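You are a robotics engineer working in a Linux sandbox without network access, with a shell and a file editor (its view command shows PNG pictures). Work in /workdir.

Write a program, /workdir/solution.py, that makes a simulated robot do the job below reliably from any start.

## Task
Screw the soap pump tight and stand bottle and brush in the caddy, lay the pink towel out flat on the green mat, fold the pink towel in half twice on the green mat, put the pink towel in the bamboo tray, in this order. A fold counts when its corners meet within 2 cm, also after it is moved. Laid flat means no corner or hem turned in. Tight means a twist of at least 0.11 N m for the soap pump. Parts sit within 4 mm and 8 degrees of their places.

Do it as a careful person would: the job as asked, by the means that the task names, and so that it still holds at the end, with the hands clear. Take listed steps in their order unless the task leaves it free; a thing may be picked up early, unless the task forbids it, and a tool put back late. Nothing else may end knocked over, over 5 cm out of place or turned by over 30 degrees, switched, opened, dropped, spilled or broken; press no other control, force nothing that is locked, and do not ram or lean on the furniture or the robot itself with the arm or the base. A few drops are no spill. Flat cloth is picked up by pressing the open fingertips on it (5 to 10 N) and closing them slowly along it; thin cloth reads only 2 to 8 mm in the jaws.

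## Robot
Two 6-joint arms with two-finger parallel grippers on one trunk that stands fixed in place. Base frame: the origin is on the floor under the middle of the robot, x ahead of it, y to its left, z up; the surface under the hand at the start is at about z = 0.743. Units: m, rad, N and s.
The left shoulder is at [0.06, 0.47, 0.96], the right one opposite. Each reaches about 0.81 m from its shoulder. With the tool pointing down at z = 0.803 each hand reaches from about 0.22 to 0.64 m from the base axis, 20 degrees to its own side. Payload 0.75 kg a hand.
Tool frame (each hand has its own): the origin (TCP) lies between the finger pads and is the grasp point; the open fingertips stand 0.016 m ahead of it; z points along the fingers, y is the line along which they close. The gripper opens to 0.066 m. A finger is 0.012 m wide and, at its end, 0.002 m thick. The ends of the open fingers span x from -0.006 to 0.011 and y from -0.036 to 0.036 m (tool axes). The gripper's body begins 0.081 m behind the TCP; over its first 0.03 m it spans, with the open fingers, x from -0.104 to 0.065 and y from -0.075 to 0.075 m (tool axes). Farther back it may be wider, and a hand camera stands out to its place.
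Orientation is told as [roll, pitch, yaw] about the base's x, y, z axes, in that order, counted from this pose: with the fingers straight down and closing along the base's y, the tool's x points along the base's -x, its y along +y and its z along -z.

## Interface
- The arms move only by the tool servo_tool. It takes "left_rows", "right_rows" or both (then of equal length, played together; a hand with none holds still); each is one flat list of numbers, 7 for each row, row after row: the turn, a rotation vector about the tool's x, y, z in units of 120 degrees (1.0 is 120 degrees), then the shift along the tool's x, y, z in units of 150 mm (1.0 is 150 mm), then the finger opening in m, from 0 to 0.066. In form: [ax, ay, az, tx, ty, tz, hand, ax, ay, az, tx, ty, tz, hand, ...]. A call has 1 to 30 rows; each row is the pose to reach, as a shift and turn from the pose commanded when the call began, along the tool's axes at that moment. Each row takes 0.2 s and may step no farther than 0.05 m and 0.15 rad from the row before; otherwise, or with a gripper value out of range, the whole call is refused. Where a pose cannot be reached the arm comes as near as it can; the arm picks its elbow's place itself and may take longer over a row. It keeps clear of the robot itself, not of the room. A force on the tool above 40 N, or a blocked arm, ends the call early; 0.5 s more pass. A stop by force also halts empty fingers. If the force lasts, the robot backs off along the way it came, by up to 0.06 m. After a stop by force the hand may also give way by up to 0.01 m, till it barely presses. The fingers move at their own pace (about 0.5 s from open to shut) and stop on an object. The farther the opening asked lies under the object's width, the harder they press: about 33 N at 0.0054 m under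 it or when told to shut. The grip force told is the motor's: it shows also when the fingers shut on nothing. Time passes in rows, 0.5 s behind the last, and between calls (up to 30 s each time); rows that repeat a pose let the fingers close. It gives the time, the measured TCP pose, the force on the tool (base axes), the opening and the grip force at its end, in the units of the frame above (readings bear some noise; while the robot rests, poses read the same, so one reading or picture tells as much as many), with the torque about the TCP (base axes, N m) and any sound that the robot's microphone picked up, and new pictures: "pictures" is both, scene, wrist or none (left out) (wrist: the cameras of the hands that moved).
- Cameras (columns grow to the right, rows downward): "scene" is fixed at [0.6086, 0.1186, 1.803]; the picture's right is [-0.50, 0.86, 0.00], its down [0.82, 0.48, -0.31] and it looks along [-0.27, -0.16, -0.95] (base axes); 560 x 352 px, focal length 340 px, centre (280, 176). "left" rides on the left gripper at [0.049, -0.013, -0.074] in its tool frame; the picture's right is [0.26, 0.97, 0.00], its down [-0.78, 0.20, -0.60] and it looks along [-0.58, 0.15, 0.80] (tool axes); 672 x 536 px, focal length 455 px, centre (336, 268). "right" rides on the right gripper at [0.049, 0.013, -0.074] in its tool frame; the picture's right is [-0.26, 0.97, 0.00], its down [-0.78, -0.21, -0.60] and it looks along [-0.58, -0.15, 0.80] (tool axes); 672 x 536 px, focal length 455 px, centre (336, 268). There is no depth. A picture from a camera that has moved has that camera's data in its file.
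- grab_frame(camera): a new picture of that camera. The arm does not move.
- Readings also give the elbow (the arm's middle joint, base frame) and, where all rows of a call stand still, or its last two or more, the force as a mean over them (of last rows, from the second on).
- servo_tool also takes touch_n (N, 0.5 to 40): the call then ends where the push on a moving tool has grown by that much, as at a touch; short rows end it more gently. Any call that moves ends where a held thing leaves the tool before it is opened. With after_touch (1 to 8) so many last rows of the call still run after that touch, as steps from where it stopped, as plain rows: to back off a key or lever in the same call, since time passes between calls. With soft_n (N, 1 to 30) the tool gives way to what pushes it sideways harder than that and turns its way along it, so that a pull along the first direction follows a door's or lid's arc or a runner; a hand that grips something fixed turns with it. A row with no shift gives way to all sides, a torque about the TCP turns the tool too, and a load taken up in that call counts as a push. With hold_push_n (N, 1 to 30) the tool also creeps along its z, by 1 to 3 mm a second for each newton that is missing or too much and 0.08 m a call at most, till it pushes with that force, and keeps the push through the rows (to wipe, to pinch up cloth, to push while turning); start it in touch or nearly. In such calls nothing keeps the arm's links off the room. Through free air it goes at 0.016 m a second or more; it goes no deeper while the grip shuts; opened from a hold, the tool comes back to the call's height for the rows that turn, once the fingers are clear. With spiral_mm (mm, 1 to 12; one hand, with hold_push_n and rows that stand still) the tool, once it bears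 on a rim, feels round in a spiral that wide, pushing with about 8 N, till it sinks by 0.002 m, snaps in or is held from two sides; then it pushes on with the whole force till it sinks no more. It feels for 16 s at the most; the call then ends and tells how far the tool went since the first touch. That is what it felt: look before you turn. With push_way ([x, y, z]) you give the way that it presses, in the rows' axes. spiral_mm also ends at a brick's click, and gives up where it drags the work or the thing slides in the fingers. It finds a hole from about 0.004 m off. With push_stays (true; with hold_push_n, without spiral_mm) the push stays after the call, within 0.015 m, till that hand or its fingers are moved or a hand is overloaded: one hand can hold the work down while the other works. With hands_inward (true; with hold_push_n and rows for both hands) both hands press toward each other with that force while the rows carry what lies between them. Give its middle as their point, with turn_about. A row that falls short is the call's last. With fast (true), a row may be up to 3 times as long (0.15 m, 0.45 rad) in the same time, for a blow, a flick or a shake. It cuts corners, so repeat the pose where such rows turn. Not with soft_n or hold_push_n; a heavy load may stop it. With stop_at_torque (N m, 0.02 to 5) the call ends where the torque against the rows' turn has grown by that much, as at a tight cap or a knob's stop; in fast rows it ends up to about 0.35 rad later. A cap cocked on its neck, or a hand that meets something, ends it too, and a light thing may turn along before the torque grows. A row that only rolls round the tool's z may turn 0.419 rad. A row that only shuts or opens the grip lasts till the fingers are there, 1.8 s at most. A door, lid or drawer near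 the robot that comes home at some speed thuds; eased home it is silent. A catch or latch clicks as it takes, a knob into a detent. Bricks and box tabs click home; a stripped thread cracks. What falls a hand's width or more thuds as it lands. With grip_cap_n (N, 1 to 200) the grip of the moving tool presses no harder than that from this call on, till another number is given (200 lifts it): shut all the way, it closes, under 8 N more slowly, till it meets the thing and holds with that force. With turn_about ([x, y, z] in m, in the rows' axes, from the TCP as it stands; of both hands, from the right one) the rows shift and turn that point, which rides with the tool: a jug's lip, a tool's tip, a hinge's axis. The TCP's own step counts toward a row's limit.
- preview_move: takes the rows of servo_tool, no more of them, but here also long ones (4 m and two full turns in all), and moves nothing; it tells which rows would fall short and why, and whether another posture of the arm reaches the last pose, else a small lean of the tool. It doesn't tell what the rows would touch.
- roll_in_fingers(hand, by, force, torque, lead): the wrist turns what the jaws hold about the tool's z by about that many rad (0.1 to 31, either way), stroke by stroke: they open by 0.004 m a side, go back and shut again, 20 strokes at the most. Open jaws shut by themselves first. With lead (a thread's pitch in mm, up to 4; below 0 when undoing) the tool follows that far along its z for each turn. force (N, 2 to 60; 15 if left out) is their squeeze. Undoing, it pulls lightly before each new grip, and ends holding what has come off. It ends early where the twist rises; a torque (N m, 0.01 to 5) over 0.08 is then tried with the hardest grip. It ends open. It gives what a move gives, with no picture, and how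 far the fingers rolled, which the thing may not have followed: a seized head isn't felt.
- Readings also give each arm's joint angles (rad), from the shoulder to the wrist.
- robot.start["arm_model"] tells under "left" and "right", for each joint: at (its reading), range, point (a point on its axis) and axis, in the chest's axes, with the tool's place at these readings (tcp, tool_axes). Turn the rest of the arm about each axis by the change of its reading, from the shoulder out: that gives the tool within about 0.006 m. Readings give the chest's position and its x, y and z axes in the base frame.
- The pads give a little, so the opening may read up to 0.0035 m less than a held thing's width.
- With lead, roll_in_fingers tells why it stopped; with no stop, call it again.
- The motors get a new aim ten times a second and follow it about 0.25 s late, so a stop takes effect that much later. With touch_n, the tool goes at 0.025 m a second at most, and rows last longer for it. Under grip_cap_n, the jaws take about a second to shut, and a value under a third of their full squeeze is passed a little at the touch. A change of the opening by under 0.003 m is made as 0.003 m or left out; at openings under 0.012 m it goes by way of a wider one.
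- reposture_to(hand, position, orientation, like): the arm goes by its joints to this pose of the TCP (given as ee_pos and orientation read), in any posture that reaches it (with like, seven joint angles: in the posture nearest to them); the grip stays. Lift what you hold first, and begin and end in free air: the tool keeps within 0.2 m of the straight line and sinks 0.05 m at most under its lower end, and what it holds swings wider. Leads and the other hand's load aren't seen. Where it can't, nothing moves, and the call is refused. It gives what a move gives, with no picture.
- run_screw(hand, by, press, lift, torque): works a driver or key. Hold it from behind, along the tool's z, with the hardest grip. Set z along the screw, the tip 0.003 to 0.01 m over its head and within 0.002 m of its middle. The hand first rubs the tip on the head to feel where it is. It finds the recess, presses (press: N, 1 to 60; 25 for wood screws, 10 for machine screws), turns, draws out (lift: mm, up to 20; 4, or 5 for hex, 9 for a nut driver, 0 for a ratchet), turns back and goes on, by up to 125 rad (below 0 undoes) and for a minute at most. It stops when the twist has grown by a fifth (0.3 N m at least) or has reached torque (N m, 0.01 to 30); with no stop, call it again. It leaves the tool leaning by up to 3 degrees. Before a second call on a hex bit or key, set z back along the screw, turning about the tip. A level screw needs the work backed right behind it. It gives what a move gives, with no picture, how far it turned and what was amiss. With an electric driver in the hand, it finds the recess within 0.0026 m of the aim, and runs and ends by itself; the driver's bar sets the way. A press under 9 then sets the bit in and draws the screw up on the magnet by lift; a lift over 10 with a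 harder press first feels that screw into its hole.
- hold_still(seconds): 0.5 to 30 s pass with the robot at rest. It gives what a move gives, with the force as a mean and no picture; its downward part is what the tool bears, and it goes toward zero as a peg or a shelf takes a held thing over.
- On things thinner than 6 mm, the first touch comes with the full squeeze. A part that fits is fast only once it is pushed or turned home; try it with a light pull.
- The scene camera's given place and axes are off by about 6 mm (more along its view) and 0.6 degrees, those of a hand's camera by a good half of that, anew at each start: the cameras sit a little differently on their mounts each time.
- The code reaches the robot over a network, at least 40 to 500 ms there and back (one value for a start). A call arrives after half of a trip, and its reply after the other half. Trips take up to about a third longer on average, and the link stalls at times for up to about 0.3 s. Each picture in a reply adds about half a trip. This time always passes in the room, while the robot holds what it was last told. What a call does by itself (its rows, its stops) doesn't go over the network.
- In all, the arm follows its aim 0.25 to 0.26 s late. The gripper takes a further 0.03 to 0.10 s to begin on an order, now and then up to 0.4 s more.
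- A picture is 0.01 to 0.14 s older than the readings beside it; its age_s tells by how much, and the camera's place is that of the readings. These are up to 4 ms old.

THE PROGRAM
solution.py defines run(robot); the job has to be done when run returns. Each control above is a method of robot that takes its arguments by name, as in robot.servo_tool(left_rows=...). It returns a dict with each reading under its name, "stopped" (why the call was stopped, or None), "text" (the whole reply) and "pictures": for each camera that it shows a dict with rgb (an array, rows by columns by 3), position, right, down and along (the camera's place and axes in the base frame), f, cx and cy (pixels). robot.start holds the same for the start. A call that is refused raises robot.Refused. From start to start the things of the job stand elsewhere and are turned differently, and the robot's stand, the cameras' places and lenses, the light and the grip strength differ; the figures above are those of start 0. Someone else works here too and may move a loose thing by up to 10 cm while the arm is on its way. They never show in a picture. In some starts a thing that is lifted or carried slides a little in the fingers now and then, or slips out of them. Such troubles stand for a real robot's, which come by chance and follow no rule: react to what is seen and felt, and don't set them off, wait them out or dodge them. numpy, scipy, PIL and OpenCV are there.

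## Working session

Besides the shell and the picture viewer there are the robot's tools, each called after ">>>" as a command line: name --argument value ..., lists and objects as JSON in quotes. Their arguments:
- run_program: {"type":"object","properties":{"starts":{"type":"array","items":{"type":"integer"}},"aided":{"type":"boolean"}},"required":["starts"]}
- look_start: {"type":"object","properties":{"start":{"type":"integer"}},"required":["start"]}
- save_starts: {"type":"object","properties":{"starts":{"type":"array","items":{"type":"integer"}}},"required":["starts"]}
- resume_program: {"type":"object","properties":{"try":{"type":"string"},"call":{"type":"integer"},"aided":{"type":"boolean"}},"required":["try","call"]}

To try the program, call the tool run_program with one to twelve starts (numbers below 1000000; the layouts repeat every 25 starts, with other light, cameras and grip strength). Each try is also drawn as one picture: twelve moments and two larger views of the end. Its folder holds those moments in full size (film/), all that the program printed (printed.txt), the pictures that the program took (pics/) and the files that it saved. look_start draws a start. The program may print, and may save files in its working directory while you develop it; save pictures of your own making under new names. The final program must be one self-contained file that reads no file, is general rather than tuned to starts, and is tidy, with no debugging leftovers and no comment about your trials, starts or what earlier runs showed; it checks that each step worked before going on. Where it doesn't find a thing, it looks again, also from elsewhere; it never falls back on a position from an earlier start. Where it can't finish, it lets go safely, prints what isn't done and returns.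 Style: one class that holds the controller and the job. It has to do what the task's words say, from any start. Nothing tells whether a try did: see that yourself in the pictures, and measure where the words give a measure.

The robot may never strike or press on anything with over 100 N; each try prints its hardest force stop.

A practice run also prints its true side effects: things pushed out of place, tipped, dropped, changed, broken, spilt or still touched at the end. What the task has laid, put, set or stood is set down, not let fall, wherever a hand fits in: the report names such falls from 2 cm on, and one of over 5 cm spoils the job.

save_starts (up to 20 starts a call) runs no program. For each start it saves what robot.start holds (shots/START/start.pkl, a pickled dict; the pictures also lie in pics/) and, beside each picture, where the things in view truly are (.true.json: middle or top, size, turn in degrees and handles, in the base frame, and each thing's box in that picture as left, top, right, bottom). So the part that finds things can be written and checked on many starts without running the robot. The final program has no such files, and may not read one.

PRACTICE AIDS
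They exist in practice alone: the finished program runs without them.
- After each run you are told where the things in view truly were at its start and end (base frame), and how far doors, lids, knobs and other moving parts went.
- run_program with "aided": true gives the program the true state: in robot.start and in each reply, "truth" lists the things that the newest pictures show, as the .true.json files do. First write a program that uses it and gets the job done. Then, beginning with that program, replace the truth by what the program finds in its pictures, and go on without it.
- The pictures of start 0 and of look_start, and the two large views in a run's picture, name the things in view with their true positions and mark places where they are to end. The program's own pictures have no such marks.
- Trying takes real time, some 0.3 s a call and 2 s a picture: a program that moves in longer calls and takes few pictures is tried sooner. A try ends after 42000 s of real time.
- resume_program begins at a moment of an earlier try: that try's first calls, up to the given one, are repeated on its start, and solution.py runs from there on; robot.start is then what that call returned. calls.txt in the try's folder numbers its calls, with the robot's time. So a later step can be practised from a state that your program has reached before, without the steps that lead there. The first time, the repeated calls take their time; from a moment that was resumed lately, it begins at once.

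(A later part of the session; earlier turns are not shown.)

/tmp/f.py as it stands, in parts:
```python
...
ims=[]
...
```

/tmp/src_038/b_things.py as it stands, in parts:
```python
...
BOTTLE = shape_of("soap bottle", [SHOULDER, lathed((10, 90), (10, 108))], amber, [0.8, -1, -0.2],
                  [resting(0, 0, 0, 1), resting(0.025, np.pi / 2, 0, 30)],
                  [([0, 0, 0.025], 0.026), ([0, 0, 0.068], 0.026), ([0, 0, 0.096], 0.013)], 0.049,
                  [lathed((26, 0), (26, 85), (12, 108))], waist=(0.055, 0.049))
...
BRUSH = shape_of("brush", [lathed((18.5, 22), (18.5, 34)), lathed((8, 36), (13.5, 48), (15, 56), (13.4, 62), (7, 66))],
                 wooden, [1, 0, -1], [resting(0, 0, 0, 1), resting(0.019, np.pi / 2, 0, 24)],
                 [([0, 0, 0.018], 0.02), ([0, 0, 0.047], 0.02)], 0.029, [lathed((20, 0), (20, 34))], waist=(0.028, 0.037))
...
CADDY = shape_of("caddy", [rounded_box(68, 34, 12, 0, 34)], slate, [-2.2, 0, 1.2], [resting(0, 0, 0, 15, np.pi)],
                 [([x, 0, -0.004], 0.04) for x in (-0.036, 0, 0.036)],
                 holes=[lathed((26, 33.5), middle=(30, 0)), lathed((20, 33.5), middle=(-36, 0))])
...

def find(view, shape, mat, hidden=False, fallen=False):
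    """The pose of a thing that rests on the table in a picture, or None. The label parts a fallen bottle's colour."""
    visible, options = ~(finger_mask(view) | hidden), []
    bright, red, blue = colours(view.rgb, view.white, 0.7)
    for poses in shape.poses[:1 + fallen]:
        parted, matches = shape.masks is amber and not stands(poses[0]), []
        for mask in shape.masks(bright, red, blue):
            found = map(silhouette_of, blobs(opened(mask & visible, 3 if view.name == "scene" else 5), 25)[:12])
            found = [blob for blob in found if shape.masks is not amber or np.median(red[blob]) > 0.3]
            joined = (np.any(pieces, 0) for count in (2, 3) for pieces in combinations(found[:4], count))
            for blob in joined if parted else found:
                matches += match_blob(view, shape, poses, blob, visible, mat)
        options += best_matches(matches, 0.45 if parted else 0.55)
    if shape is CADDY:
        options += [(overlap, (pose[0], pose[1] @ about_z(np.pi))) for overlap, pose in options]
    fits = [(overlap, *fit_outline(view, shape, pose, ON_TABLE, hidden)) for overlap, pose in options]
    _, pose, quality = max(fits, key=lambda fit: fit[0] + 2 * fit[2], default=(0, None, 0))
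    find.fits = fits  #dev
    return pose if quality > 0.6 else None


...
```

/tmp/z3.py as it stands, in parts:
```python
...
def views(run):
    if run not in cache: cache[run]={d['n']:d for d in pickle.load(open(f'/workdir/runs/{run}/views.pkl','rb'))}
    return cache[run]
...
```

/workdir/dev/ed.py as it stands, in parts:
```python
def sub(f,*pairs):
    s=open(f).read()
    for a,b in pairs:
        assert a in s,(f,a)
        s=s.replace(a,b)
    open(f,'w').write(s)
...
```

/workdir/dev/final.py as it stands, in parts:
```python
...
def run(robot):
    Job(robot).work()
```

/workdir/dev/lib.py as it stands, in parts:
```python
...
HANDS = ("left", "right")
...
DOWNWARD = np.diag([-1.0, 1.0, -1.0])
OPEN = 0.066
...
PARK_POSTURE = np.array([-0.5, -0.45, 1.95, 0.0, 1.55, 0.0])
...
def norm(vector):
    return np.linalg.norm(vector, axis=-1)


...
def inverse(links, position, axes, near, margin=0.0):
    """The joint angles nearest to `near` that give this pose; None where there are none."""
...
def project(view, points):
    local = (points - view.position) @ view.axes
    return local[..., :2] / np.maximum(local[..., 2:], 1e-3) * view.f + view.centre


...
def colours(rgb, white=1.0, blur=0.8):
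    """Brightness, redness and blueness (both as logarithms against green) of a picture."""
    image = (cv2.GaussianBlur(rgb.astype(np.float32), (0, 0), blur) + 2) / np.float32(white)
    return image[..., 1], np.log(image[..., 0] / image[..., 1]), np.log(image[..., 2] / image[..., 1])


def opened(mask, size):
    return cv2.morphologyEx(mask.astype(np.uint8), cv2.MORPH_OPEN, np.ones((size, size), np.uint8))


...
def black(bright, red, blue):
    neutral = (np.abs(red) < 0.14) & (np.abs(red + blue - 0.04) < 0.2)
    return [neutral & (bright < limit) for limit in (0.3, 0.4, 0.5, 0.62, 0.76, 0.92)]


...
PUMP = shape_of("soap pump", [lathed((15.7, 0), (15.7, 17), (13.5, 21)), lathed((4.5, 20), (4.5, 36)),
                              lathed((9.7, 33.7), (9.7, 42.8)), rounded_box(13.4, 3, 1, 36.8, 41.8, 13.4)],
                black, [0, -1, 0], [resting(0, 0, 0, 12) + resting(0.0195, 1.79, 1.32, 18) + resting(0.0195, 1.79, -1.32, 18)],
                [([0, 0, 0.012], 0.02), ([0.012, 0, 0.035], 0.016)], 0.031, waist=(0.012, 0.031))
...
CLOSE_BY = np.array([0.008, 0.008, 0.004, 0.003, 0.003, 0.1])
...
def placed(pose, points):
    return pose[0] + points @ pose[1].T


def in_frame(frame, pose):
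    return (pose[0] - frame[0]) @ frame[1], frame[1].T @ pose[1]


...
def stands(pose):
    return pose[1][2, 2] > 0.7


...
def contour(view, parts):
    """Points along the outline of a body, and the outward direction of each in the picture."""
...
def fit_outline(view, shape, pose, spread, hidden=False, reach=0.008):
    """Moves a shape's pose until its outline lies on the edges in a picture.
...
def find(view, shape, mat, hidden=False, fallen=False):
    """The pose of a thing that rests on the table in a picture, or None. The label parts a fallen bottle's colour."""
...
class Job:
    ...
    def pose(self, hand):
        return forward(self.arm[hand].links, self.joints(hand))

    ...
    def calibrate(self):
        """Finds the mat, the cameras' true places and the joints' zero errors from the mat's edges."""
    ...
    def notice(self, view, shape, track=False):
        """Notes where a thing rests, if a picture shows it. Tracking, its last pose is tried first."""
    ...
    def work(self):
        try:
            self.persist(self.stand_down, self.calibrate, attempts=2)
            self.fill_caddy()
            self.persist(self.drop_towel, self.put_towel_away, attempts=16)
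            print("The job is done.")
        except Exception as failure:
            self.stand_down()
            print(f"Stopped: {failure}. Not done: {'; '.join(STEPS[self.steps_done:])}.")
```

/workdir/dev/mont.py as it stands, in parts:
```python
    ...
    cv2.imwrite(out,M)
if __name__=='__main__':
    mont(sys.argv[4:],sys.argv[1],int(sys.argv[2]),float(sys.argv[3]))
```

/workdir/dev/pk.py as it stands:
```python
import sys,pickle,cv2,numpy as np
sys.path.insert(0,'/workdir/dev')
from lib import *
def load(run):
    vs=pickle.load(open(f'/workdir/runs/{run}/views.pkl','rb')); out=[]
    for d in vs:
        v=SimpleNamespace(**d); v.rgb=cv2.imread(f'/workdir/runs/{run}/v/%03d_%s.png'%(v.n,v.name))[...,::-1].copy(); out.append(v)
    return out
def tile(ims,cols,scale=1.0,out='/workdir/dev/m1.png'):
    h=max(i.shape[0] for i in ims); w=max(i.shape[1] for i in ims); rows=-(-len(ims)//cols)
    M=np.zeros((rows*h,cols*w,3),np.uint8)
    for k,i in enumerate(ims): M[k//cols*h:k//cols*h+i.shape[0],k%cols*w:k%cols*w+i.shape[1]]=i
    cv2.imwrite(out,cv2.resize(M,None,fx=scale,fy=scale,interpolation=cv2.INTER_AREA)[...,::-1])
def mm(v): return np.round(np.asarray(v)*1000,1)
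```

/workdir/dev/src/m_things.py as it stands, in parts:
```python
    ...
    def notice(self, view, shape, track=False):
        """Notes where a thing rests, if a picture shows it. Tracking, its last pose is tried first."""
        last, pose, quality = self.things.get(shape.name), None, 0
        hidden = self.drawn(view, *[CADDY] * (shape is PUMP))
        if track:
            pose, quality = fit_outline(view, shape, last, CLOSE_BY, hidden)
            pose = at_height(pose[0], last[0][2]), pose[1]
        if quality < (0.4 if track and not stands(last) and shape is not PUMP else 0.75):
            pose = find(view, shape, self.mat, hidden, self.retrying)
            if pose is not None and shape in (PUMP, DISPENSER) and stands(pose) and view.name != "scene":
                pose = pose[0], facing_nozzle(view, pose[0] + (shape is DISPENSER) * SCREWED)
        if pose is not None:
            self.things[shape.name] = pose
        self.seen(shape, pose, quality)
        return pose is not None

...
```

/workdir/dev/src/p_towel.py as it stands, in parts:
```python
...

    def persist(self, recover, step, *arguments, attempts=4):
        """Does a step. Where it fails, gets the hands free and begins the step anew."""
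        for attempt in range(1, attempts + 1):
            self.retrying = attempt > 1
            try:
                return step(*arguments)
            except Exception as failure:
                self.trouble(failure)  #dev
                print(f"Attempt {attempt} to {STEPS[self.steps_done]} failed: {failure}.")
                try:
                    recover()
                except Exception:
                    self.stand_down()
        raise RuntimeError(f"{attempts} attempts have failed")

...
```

```bash
cd /workdir/dev && cat > replay.py <<'EOF'
"""rebuilds calibrated views from the pics/ of an unaided run (needs save_starts of that start)"""
import sys,glob,json,pickle; sys.path.insert(0,'/workdir/dev')
from pk import *
import lib; lib.mm=mm
class Replay(Job):
    def __init__(s,run):
        s.run=run; st=pickle.load(open('/workdir/shots/%s/start.pkl'%run.split('start')[1],'rb'))
        super().__init__(SimpleNamespace(start=st)); s.files=sorted(glob.glob(f'/workdir/runs/{run}/pics/*.png')); s.files=[f for f in s.files if '/000_' not in f]
        s.mounts={}; s.q={}; s.w={h:OPEN for h in HANDS}
        for h in HANDS:
            p=st['pictures'][h]; R=Rotation.from_euler('xyz',st[h+'_orientation']).as_matrix()@DOWNWARD
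            s.mounts[h]=in_frame((np.array(st[h+'_ee_pos']),R),(np.array(p['position']),np.c_[p['right'],p['down'],p['along']])); s.q[h]=PARK_POSTURE
        s.k=0; s.cal=True; s.calibrate(); s.cal=False
    def resync(s,h): pass
    def follow(s,paths,*a,**k):
        for h,p in paths.items(): s.q[h]=s.arm[h].goal=p[-1]
    def read_joints(s,h): return s.q[h]
    def width(s,h): return s.w[h]
    def say(s,*a): print(*a)
    def seen(s,sh,pose,q=None,b=None): print('  see',sh.name,None if pose is None else (mm(pose[0]).tolist(),'tilt %.0f'%np.degrees(np.arccos(np.clip(pose[1][2,2],-1,1)))),'q %.2f'%q)
    def at(s,n,opening=OPEN):
        s.k=[k for k,f in enumerate(s.files) if '/%03d_'%n in f][0]; name=s.files[s.k][:-4].split('_')[-1]; s.w[name]=opening; return s.look(name)
    def look(s,name):
        f=s.files[s.k]; s.k+=1; assert name in f.split('/')[-1],(name,f)
        p=json.load(open(f[:-3]+'json')); p['rgb']=cv2.imread(f)[...,::-1].copy()
        if name!='scene':
            R=np.c_[p['right'],p['down'],p['along']]@s.mounts[name][1].T; R=Rotation.from_matrix(R).as_matrix()
            s.q[name]=inverse(s.arm[name].links,np.array(p['position'])-R@s.mounts[name][0],R,s.q[name] if s.cal else PARK_POSTURE,-.1)
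        s.robot.grab_frame=lambda camera:{'pictures':{name:p}}
        return super().look(name)
EOF
cat > /tmp/r40.py <<'EOF'
import sys; sys.path.insert(0,'/workdir/dev')
from replay import *
j=Replay('040_start1014'); print(j.mat,j.white); pickle.dump(j,open('/dev/null','wb')) if 0 else None
j.retrying=True
for n,op,tr in ((105,OPEN,0),(109,.048,1),(117,OPEN,0),(121,.048,1),(129,OPEN,0),(133,.048,1)):
    v=j.at(n,op); print(n); j.notice(v,PUMP,tr)
    print('   ',[(round(o,2),round(q,2),int(stands(p))) for o,p,q in find.fits])
EOF
python3 /tmp/r40.py
```

```text
[0.42911116 0.04728595 0.00387741] {'left': array([92.86421204, 94.56704712, 88.71179962]), 'right': array([143.96260071, 146.52465057, 133.44082642]), 'scene': array([139.92629242, 141.09612274, 128.43962097])}
105
  see soap pump ([424.6, 143.8, 762.5], 'tilt 103') q 0.00
    [(np.float64(0.78), np.float64(0.07), 0), (np.float64(0.78), np.float64(0.91), 0), (np.float64(0.72), np.float64(0.06), 0), (np.float64(0.71), np.float64(0.1), 0)]
109
  see soap pump ([407.4, 148.2, 742.9], 'tilt 0') q 0.65
    [(np.float64(0.62), np.float64(0.64), 1), (np.float64(0.6), np.float64(0.68), 1), (np.float64(0.59), np.float64(0.64), 1), (np.float64(0.57), np.float64(0.53), 1)]
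117
  see soap pump None q 0.00
    [(np.float64(0.81), np.float64(0.36), 1), (np.float64(0.81), np.float64(0.42), 1), (np.float64(0.8), np.float64(0.55), 1), (np.float64(0.78), np.float64(0.35), 1)]
121
  see soap pump ([408.5, 147.7, 742.8], 'tilt 0') q 0.70
    [(np.float64(0.59), np.float64(0.68), 1), (np.float64(0.59), np.float64(0.65), 1), (np.float64(0.58), np.float64(0.68), 1), (np.float64(0.57), np.float64(0.69), 1)]
129
  see soap pump None q 0.00
    [(np.float64(0.79), np.float64(0.41), 1), (np.float64(0.78), np.float64(0.34), 1), (np.float64(0.78), np.float64(0.21), 0), (np.float64(0.78), np.float64(0.32), 0)]
133
  see soap pump ([408.4, 148.1, 742.9], 'tilt 0') q 0.69
    [(np.float64(0.61), np.float64(0.66), 1), (np.float64(0.61), np.float64(0.6), 1), (np.float64(0.61), np.float64(0.6), 1), (np.float64(0.59), np.float64(0.65), 1)]
```

```bash
cd /workdir/dev && cat > /tmp/r41.py <<'EOF'
import sys; sys.path.insert(0,'/workdir/dev')
from replay import *
def over(v,shape,pose,R=.045,S=300,text=''):
    c=placed(pose,shape.middle); p=project(v,c); r=R*v.f/norm(c-v.position); s=S/(2*r)
    M=np.array([[s,0,S/2-s*p[0]],[0,s,S/2-s*p[1]]]); im=cv2.warpAffine(np.uint8(np.clip(v.rgb*2.2,0,255)),M,(S,S),flags=cv2.INTER_CUBIC)
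    pts,_=contour(v,[placed(pose,q) for q in shape.parts])
    for q in project(v,pts): cv2.circle(im,tuple(np.int32(M@np.r_[q,1]).tolist()),1,(255,255,0),-1)
    cv2.putText(im,text,(4,16),0,.55,(255,255,255),2); return im
if __name__=='__main__':
    j=Replay('040_start1014'); j.retrying=True; ims=[]
    v=j.at(105); j.notice(v,PUMP); P=j.things[PUMP.name]; ims.append(over(v,PUMP,P,text='105'))
    for n,op in ((109,.048),(117,OPEN),(121,.048),(129,OPEN),(133,.048)):
        v=j.at(n,op); p,q=fit_outline(v,PUMP,P,CLOSE_BY); ims.append(over(v,PUMP,p,text='%d track q %.2f'%(n,q))); print(n,j.q['left'].round(2),mm(p[0]-P[0]))
    for n in (105,117,129):
        v=j.at(n); find(v,PUMP,j.mat)
        for o,p,q in find.fits[:2]: ims.append(over(v,PUMP,p,text='%d o%.2f q%.2f'%(n,o,q)))
    for n in (105,117,129):
        v=j.at(n); b,r,bl=colours(v.rgb,v.white,.7); c=np.int32(project(v,placed(P,PUMP.middle)))
        ms=[opened(m,5)[c[1]-75:c[1]+75,c[0]-75:c[0]+75] for m in black(b,r,bl)]
        ims.append(np.repeat(cv2.resize(np.uint8(sum(ms)*40),(300,300),interpolation=0)[...,None],3,2))
    tile(ims,6,.85)
EOF
python3 /tmp/r41.py
```

```text
  see soap pump ([424.6, 143.8, 762.5], 'tilt 103') q 0.00
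109 [ 0.73  0.61  1.44  0.03  1.09 -2.64] [-3.3  0.5 -3.6]
117 [ 0.67  0.26  1.54  0.14  1.57 -0.15] [-0.2  0.5 -0.1]
121 [ 0.73  0.62  1.42  0.03  1.11 -2.63] [-4.4  0.2 -4.9]
129 [ 0.68  0.26  1.55  0.14  1.56 -0.15] [ 0.1  1.1 -0.2]
133 [ 0.73  0.6   1.45  0.03  1.09 -2.63] [-3.2  0.6 -3.5]
```

View /workdir/dev/m1.png

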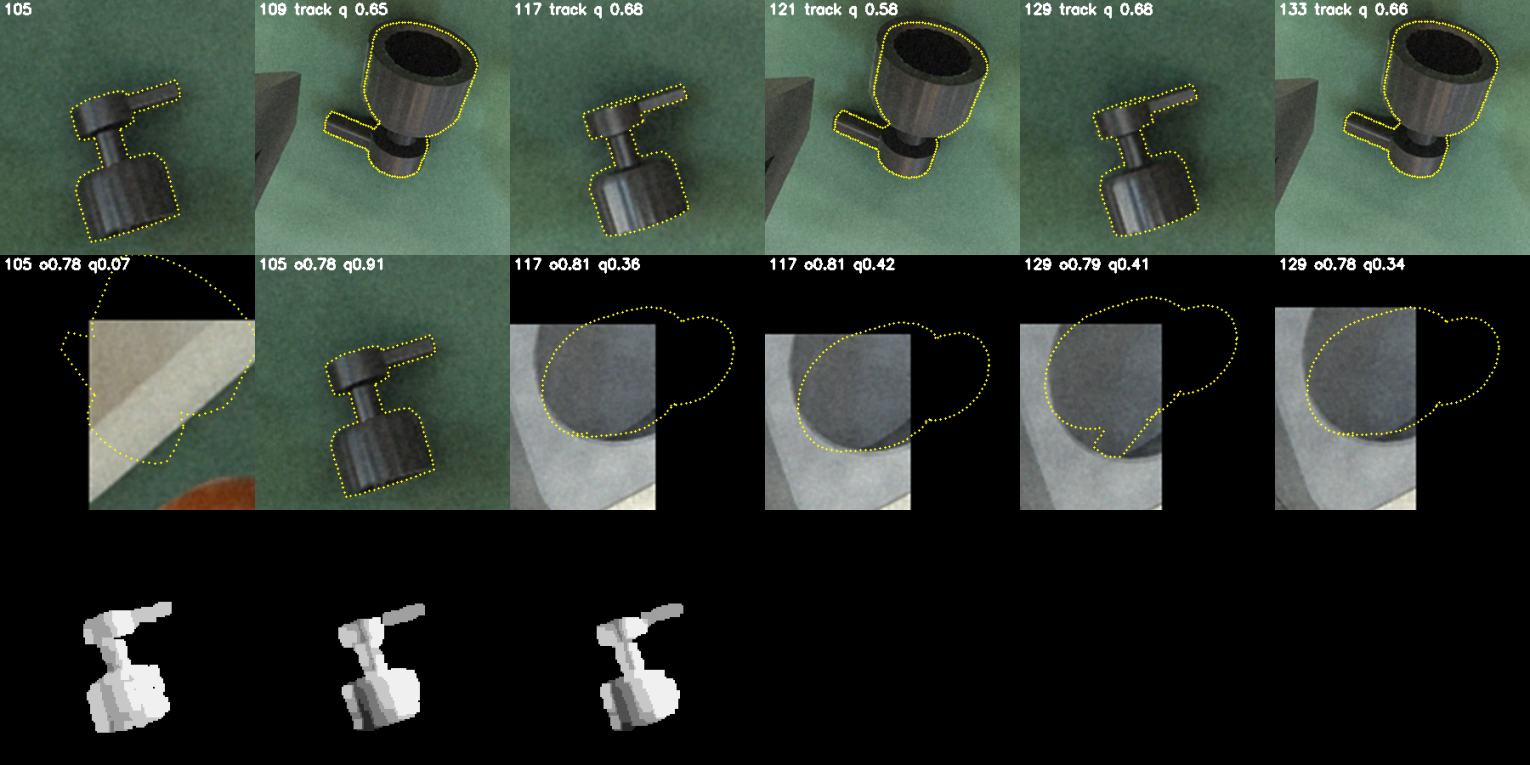

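```bash
cd /workdir/runs; for s in 1011 1016 1019; do echo $s; grep -n reposture 040_start$s/calls.txt | head -8 | tr '\n' ';'; echo; ls 040_start$s/pics | grep png | head -75 | sed 's/.png//' | tr '\n' ' '; echo; done; cat /workdir/dev/exp/pm4.py
```

```text
1011
1:1 0.8 s reposture_to;2:2 1.6 s reposture_to;40:40 56.1 s reposture_to;76:76 105.4 s reposture_to;
000_left 000_right 000_scene 006_left 007_right 009_left 010_right 013_left 014_right 016_left 017_right 020_left 021_right 024_scene 025_scene 027_left 031_left 033_left 036_left 050_left 054_left 056_left 059_left 074_left 079_left 094_left 097_left 100_left 102_left 106_left 116_right 118_right 124_left 126_left 137_left 182_left 184_left 188_left 190_left 193_left 201_left 203_left 219_left 222_left 224_left 226_left 230_left 232_left 235_left 242_left 244_left 262_left 265_left 268_scene 269_scene 271_right 281_left 283_left 285_left 294_right 297_right 299_right 306_scene 310_left 321_scene 333_scene 343_left 344_right 353_scene 360_right 362_scene 363_scene 370_right 378_right 381_right 
1016
1:1 0.8 s reposture_to;2:2 1.7 s reposture_to;65:65 86.1 s reposture_to;440:440 734.9 s reposture_to;605:605 1071.3 s reposture_to;
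000_left 000_right 000_scene 006_left 007_right 009_left 010_right 013_left 014_right 016_left 017_right 020_left 021_right 024_scene 025_scene 027_scene 029_left 031_left 034_left 037_left 039_left 043_left 055_left 059_left 061_left 065_left 079_left 082_left 086_left 088_left 092_left 1000_scene 1001_scene 1008_right 1015_right 1018_right 1026_scene 1027_scene 1029_right 1040_left 1042_left 1044_left 1046_left 104_left 1055_right 1057_right 1067_scene 1068_scene 1070_right 1078_left 1080_left 1082_left 1084_left 1093_right 1095_right 1097_right 109_left 1105_left 1107_left 1109_left 1117_scene 1121_right 1131_scene 1141_left 1142_right 1150_scene 1157_right 1159_scene 1160_scene 1167_right 1174_right 1177_right 1180_scene 1181_scene 125_left 
1019
1:1 0.9 s reposture_to;2:2 1.9 s reposture_to;171:171 279.8 s reposture_to;
000_left 000_right 000_scene 006_left 007_right 009_left 010_right 013_left 014_right 017_left 018_right 021_left 022_right 025_scene 026_scene 028_left 032_left 034_left 038_left 053_left 057_left 059_left 063_left 075_left 080_left 094_left 098_left 100_left 103_left 110_right 112_right 118_left 120_left 128_left 180_left 182_left 186_left 188_left 191_left 205_left 207_left 211_left 213_left 216_left 224_left 226_left 239_left 242_left 244_left 246_left 249_left 252_left 255_left 262_left 264_left 276_left 279_left 283_scene 284_scene 286_right 296_left 298_left 300_left 309_right 312_right 314_right 322_left 325_left 327_left 334_scene 338_right 349_scene 361_scene 374_scene 384_left 
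class P(Dev):
    pushed=False
    def topple(self,shape,h):
        self.pushed=True; self.locate(shape); foot=self.things[shape.name][0]; cols=self.columns(shape); opts=[]
        for a in np.radians(np.arange(0,360,20)+self.variant*7):
            w=level(a); land=foot+.07*w; start=foot-.05*w+h*UP; end=foot+.02*w+h*UP
            try: axes=self.reaching('left',end,self.reaching('left',start,tool_axes(self.outward('left',foot))))
            except RuntimeError: continue
            if all(self.has_room(p-axes@FINGERTIP,axes,.01,shape,.005) for p in (start,end)) and .27<land[0]<.62 and land[1]<.47:
                opts.append((min(.07,(norm(cols[:,:2]-land[:2])-cols[:,3]).min())+.001*np.sin(a*3+self.variant),start,end,axes))
        if not opts: self.say('NOPUSH'); return
        _,start,end,axes=max(opts,key=lambda o:o[0])
        self.travel('left',start-axes@FINGERTIP,axes,.014); self.move('left',end-axes@FINGERTIP,step=.01); self.rise('left'); self.robot.hold_still(seconds=1.5)
        self.look('scene'); self.say('TOPPLED',self.true_pose(shape) and [self.true_pose(shape)[k] for k in ('centre','tilt','yaw')])
        raise RuntimeError('toppled')
    def screw_on_pump(self):
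        if self.variant%4==0 and not self.pushed: self.topple(BOTTLE,.085)
        super().screw_on_pump()
    def stand_in_caddy(self,shape,caddy):
        if not self.pushed and self.variant%4==1: self.topple(DISPENSER,.1)
        if not self.pushed and self.variant%4==2 and shape is BRUSH: self.topple(BRUSH,.052)
        super().stand_in_caddy(shape,caddy); self.say('IN',shape.name)
def run(robot):
    j=P(robot); j.cap=2700
    try: j.quick(); j.fill_caddy(); j.say('DONE')
    except TimeUp: j.say('TIMEUP')
    except RuntimeError as e: j.say('FAILED',e); j.stand_down()
```

View /workdir/runs/040_start1020/film.png

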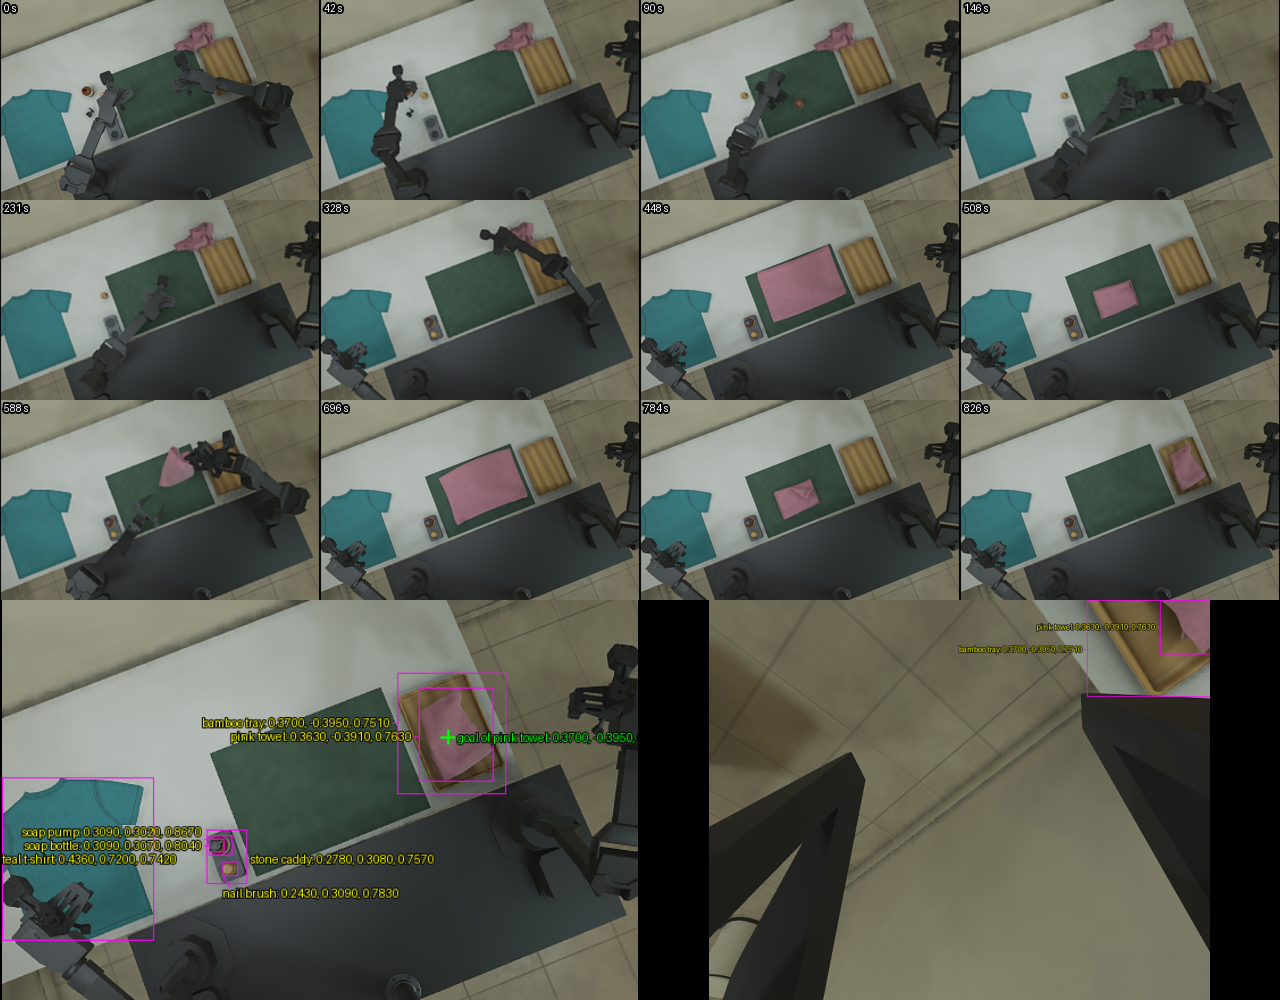

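```bash
cd /workdir/dev; cat > /tmp/w5.py <<'EOF'
import sys,glob,json; sys.path.insert(0,'/workdir/dev')
from pk import *
ims=[]
for r in sorted(glob.glob('/workdir/runs/%s_*'%sys.argv[1])):
    if 'job is done' not in open(r+'/printed.txt').read(): continue
    fs=sorted(glob.glob(r+'/pics/*_right.png'),key=lambda f:int(f.split('/')[-1].split('_')[0]))
    for f in fs[-2:]:
        im=cv2.imread(f)[...,::-1].copy(); im=np.uint8(np.clip(im*(150/np.percentile(im,90)),0,255)); cv2.putText(im,r[-4:],(5,35),0,1.2,(255,255,0),3); ims.append(im)
tile(ims,6,.42)
EOF
python3 /tmp/w5.py 040
```

```text
(no output)
```

View /workdir/dev/m1.png

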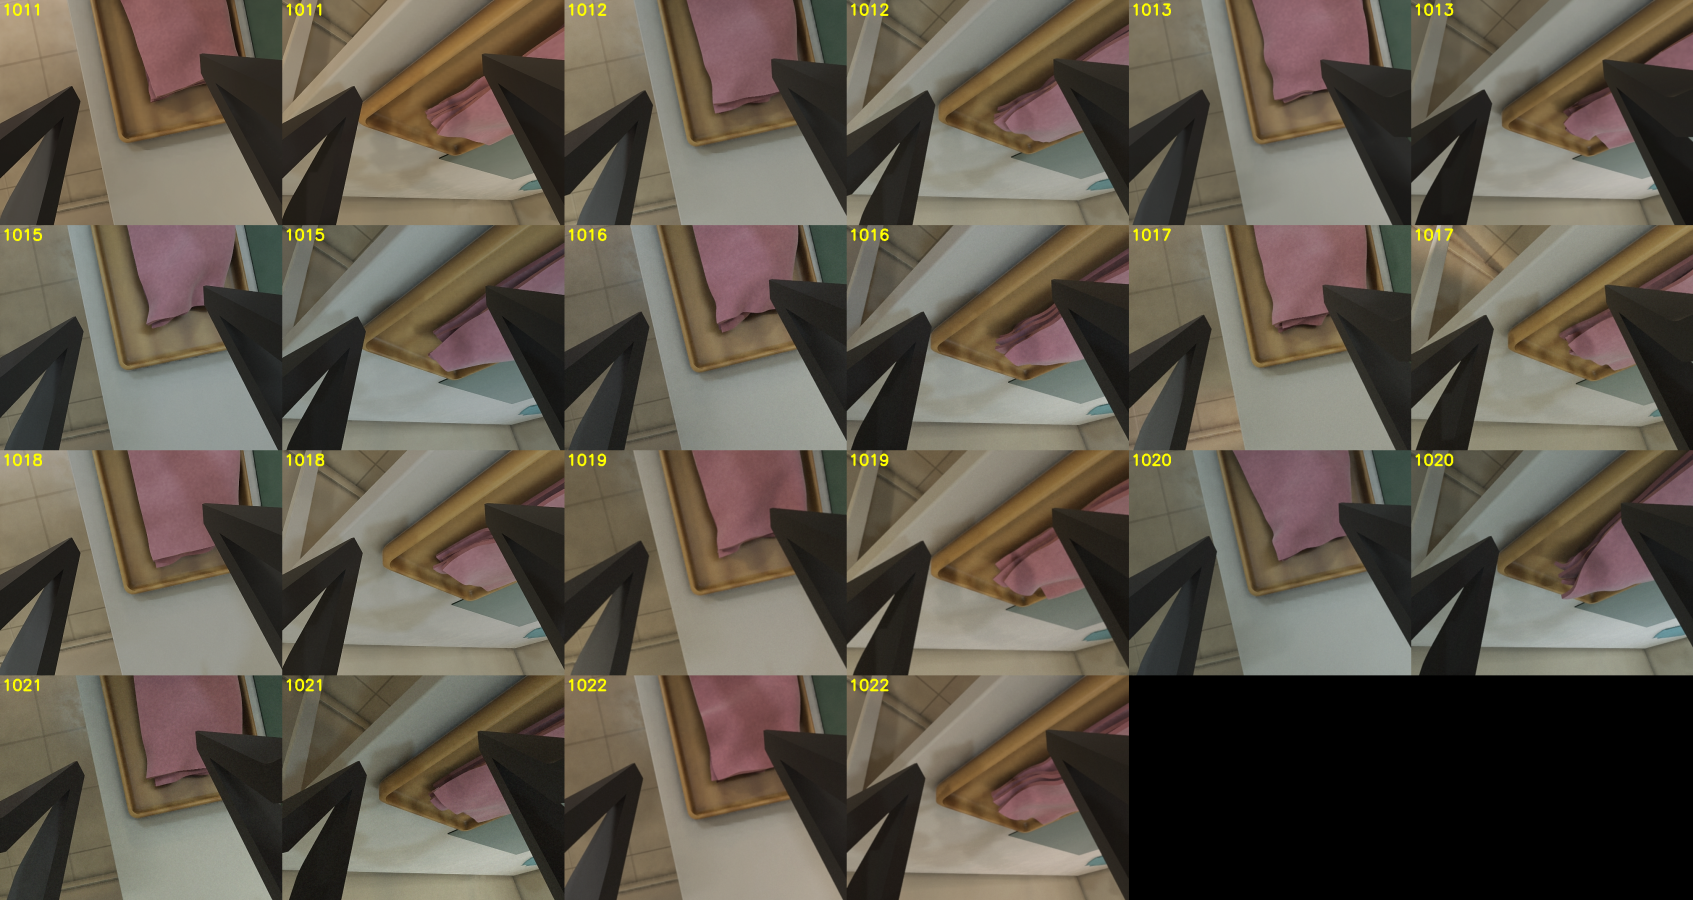

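```bash
cd /workdir/dev && cp -r src /tmp/src_040 && cat > /tmp/e42.py <<'EOF'
import sys; sys.path.insert(0,'/workdir/dev')
from ed import *
B,M,P='src/b_things.py','src/m_things.py','src/p_towel.py'
sub(B,('''def find(view, shape, mat, hidden=False, fallen=False):
    """The pose of a thing that rests on the table in a picture, or None. The label parts a fallen bottle's colour."""
''','''def find(view, shape, mat, hidden=False, fallen=False, like=None):
    """The pose of a thing that rests on the table in a picture, or None. It stands or lies like a pose, if one is given.

    The label parts a fallen bottle's colour."""
'''),('''    for poses in shape.poses[:1 + fallen]:
''','''    groups = [[pose for pose in poses if like is None or stands(pose) == stands(like)] for poses in shape.poses[:1 + fallen]]
    for poses in filter(None, groups):
'''))
sub(M,('''            pose = find(view, shape, self.mat, hidden, self.retrying)
''','''            pose = find(view, shape, self.mat, hidden, self.retrying, last if track else None) or (pose if quality > 0.55 else None)
'''))
sub(P,("*arguments, attempts=4)","*arguments, attempts=8)"))
EOF
python3 /tmp/e42.py && ./build.sh && sed -n '/def notice/,/def middle/p' src/m_things.py; cat > /tmp/r40.py <<'EOF'
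import sys; sys.path.insert(0,'/workdir/dev')
from replay import *
j=Replay('040_start1014'); sc=j.at(25)
for s in (CADDY,BOTTLE,BRUSH,PUMP): j.notice(sc,s)
j.retrying=True
for n,op,tr in ((57,OPEN,0),(61,.048,1),(63,.048,1),(81,OPEN,0),(105,OPEN,0),(109,.048,1),(117,OPEN,0),(121,.048,1),(129,OPEN,0),(133,.048,1)):
    v=j.at(n,op); print(n); find.fits=[]; j.notice(v,PUMP,tr)
    print('   ',[(round(float(o),2),round(float(q),2),int(stands(p))) for o,p,q in find.fits])
EOF
python3 /tmp/r40.py
```

```text
built Sat Jan 2 00:40:29 UTC 2027
    def notice(self, view, shape, track=False):
        """Notes where a thing rests, if a picture shows it. Tracking, its last pose is tried first."""
        last, pose, quality = self.things.get(shape.name), None, 0
        hidden = self.drawn(view, *[CADDY] * (shape is PUMP))
        if track:
            pose, quality = fit_outline(view, shape, last, CLOSE_BY, hidden)
            pose = at_height(pose[0], last[0][2]), pose[1]
        if quality < (0.4 if track and not stands(last) and shape is not PUMP else 0.75):
            pose = find(view, shape, self.mat, hidden, self.retrying, last if track else None) or (pose if quality > 0.55 else None)
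            if pose is not None and shape in (PUMP, DISPENSER) and stands(pose) and view.name != "scene":
                pose = pose[0], facing_nozzle(view, pose[0] + (shape is DISPENSER) * SCREWED)
        if pose is not None:
            self.things[shape.name] = pose
        self.seen(shape, pose, quality)
        return pose is not None

    def middle(self, shape):
  see caddy ([338.0, 375.3, 740.0], 'tilt 0') q 0.00
  see soap bottle ([707.9, 301.1, 740.0], 'tilt 0') q 0.00
  see brush ([277.2, 481.3, 740.0], 'tilt 0') q 0.00
  see soap pump ([467.0, 431.4, 759.5], 'tilt 103') q 0.00
57
  see soap pump ([466.5, 430.8, 759.4], 'tilt 103') q 0.00
    [(0.84, 0.97, 0), (0.75, 0.42, 0), (0.72, 0.07, 1), (0.7, 0.77, 0)]
61
  see soap pump ([466.2, 430.3, 759.4], 'tilt 103') q 0.98
    []
63
  see soap pump ([465.8, 430.7, 759.4], 'tilt 103') q 1.00
    []
81
  see soap pump ([340.5, 183.1, 762.5], 'tilt 103') q 0.00
    [(0.75, 0.86, 0), (0.72, 0.15, 0), (0.72, 0.15, 0), (0.68, 0.12, 0)]
105
  see soap pump ([424.6, 143.8, 762.5], 'tilt 103') q 0.00
    [(0.78, 0.07, 0), (0.78, 0.91, 0), (0.72, 0.06, 0), (0.71, 0.1, 0)]
109
  see soap pump ([421.2, 144.4, 762.5], 'tilt 103') q 0.65
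    []
117
  see soap pump ([424.3, 144.2, 762.5], 'tilt 103') q 0.00
    [(0.75, 0.69, 0), (0.69, 0.43, 1), (0.69, 0.29, 1), (0.69, 0.68, 0)]
121
  see soap pump ([420.1, 144.2, 762.5], 'tilt 103') q 0.67
    []
129
  see soap pump ([424.6, 144.9, 762.5], 'tilt 103') q 0.00
    [(0.73, 0.64, 0), (0.67, 0.46, 0), (0.67, 0.62, 0), (0.63, 0.65, 0)]
133
  see soap pump ([421.4, 144.4, 762.5], 'tilt 103') q 0.66
    []
```

```bash
cd /workdir/dev && ls ../runs/027_start213 ../runs/028_start312 | head -30; grep -h "see soap pump" ../runs/027_*/log.txt ../runs/028_*/log.txt ../runs/038_*/log.txt | awk '{for(i=1;i<=NF;i++) if($i=="q") print $(i+1)}' | sort -n | uniq -c | awk '{printf "%s:%s ",$2,$1}'; grep -h "see soap pump" ../runs/028_start313/log.txt | head -30; python3 - <<'EOF'
import pickle
v=pickle.load(open('/workdir/runs/028_start313/views.pkl','rb'))
print([t for t in v[8]['truth'] if 'pump' in t['name']], v[8].keys())
EOF
```

```text
../runs/027_start213:
calls.txt
film.png
flat0.pkl
fold1_0.pkl
fold2_0.pkl
log.txt
on.pkl
printed.txt
solution.py
tight.pkl
v
views.pkl

../runs/028_start312:
cal_0.3630_-0.0991_438.4.pkl
calls.txt
film.png
log.txt
on.pkl
printed.txt
solution.py
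tight.pkl
v
views.pkl
0.00:114 0.04:1 0.08:1 0.34:1 0.35:1 0.42:1 0.43:2 0.46:1 0.50:1 0.53:2 0.55:3 0.56:2 0.57:5 0.58:2 0.59:1 0.60:1 0.66:2 0.67:2 0.69:1 0.72:2 0.73:2 0.74:2 0.75:1 0.76:4 0.77:1 0.78:2 0.79:1 0.80:1 0.81:2 0.83:1 0.84:1 0.85:3 0.86:2 0.87:3 0.88:2 0.89:4 0.90:6 0.91:12 0.92:8 0.93:8 0.94:12 0.95:20 0.96:11 0.97:21 0.98:30 0.99:83 1.00:51 [ 35.5]   see soap pump [445.8, 376.2, 759.5] tilt 103 err [1.9, -1.4, 0.5] q 0.00 
[ 69.1]   see soap pump [448.1, 373.0, 759.5] tilt 103 err [3.0, -2.7, 0.5] q 0.00 
[ 76.5]   see soap pump [446.4, 373.7, 759.5] tilt 103 err [1.3, -1.9, 0.5] q 0.92 
[ 78.1]   see soap pump [446.6, 373.3, 759.5] tilt 103 err [1.5, -2.2, 0.5] q 0.97 
[ 81.5]   see soap pump [446.7, 373.9, 762.0] tilt 103 err [1.6, -1.7, 3.0] q 0.94 
[108.4]   see soap pump NONE
[112.5]   see soap pump [350.8, 173.3, 743.0] tilt 0 err [-1.4, -1.5, 7.5] q 0.00 
[116.5]   see soap pump [341.2, 183.7, 762.5] tilt 103 err [2.5, 0.7, -0.5] q 0.00 
[122.6]   see soap pump [340.4, 182.6, 763.1] tilt 103 err [1.7, -0.5, 0.1] q 0.90 
[146.4]   see soap pump [448.9, 108.2, 743.0] tilt 0 err [3.5, -2.9, 0.5] q 0.00 
[151.9]   see soap pump [447.5, 109.6, 743.0] tilt 0 err [2.1, -1.3, 0.5] q 0.99 
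[153.4]   see soap pump [446.8, 108.8, 743.0] tilt 0 err [1.4, -2.1, 0.5] q 1.00 
[156.8]   see soap pump [447.1, 109.2, 744.5] tilt 0 err [1.6, -1.7, 2.0] q 1.00 
[182.7]   see soap pump [307.3, 31.7, 874.7] tilt 0 err [0.1, -1.1, 0.2] q 0.95 moved [-0.5, 0.0, -0.4]
[184.2]   see soap pump [311.2, 27.8, 866.1] tilt 1 err [0.7, -0.9, 0.6] q 0.96 moved [-0.1, 0.0, 0.1]
[197.7]   see soap pump [308.8, 30.1, 844.0] tilt 0 err [0.4, -0.9, -0.5] q 1.00 moved [0.8, -0.3, -0.3]
[{'name': 'soap pump', 'centre': [0.426, 0.366, 0.753], 'size': [0.032, 0.043, 0.043], 'yaw': -118.0, 'tilt': 103, 'foot_top_z': [0.728, 0.779]}] dict_keys(['position', 'axes', 'f', 'centre', 'name', 'opening', 'mount', 'white', 't', 'truth', 'n', 'pose', 'mat', 'width'])
```

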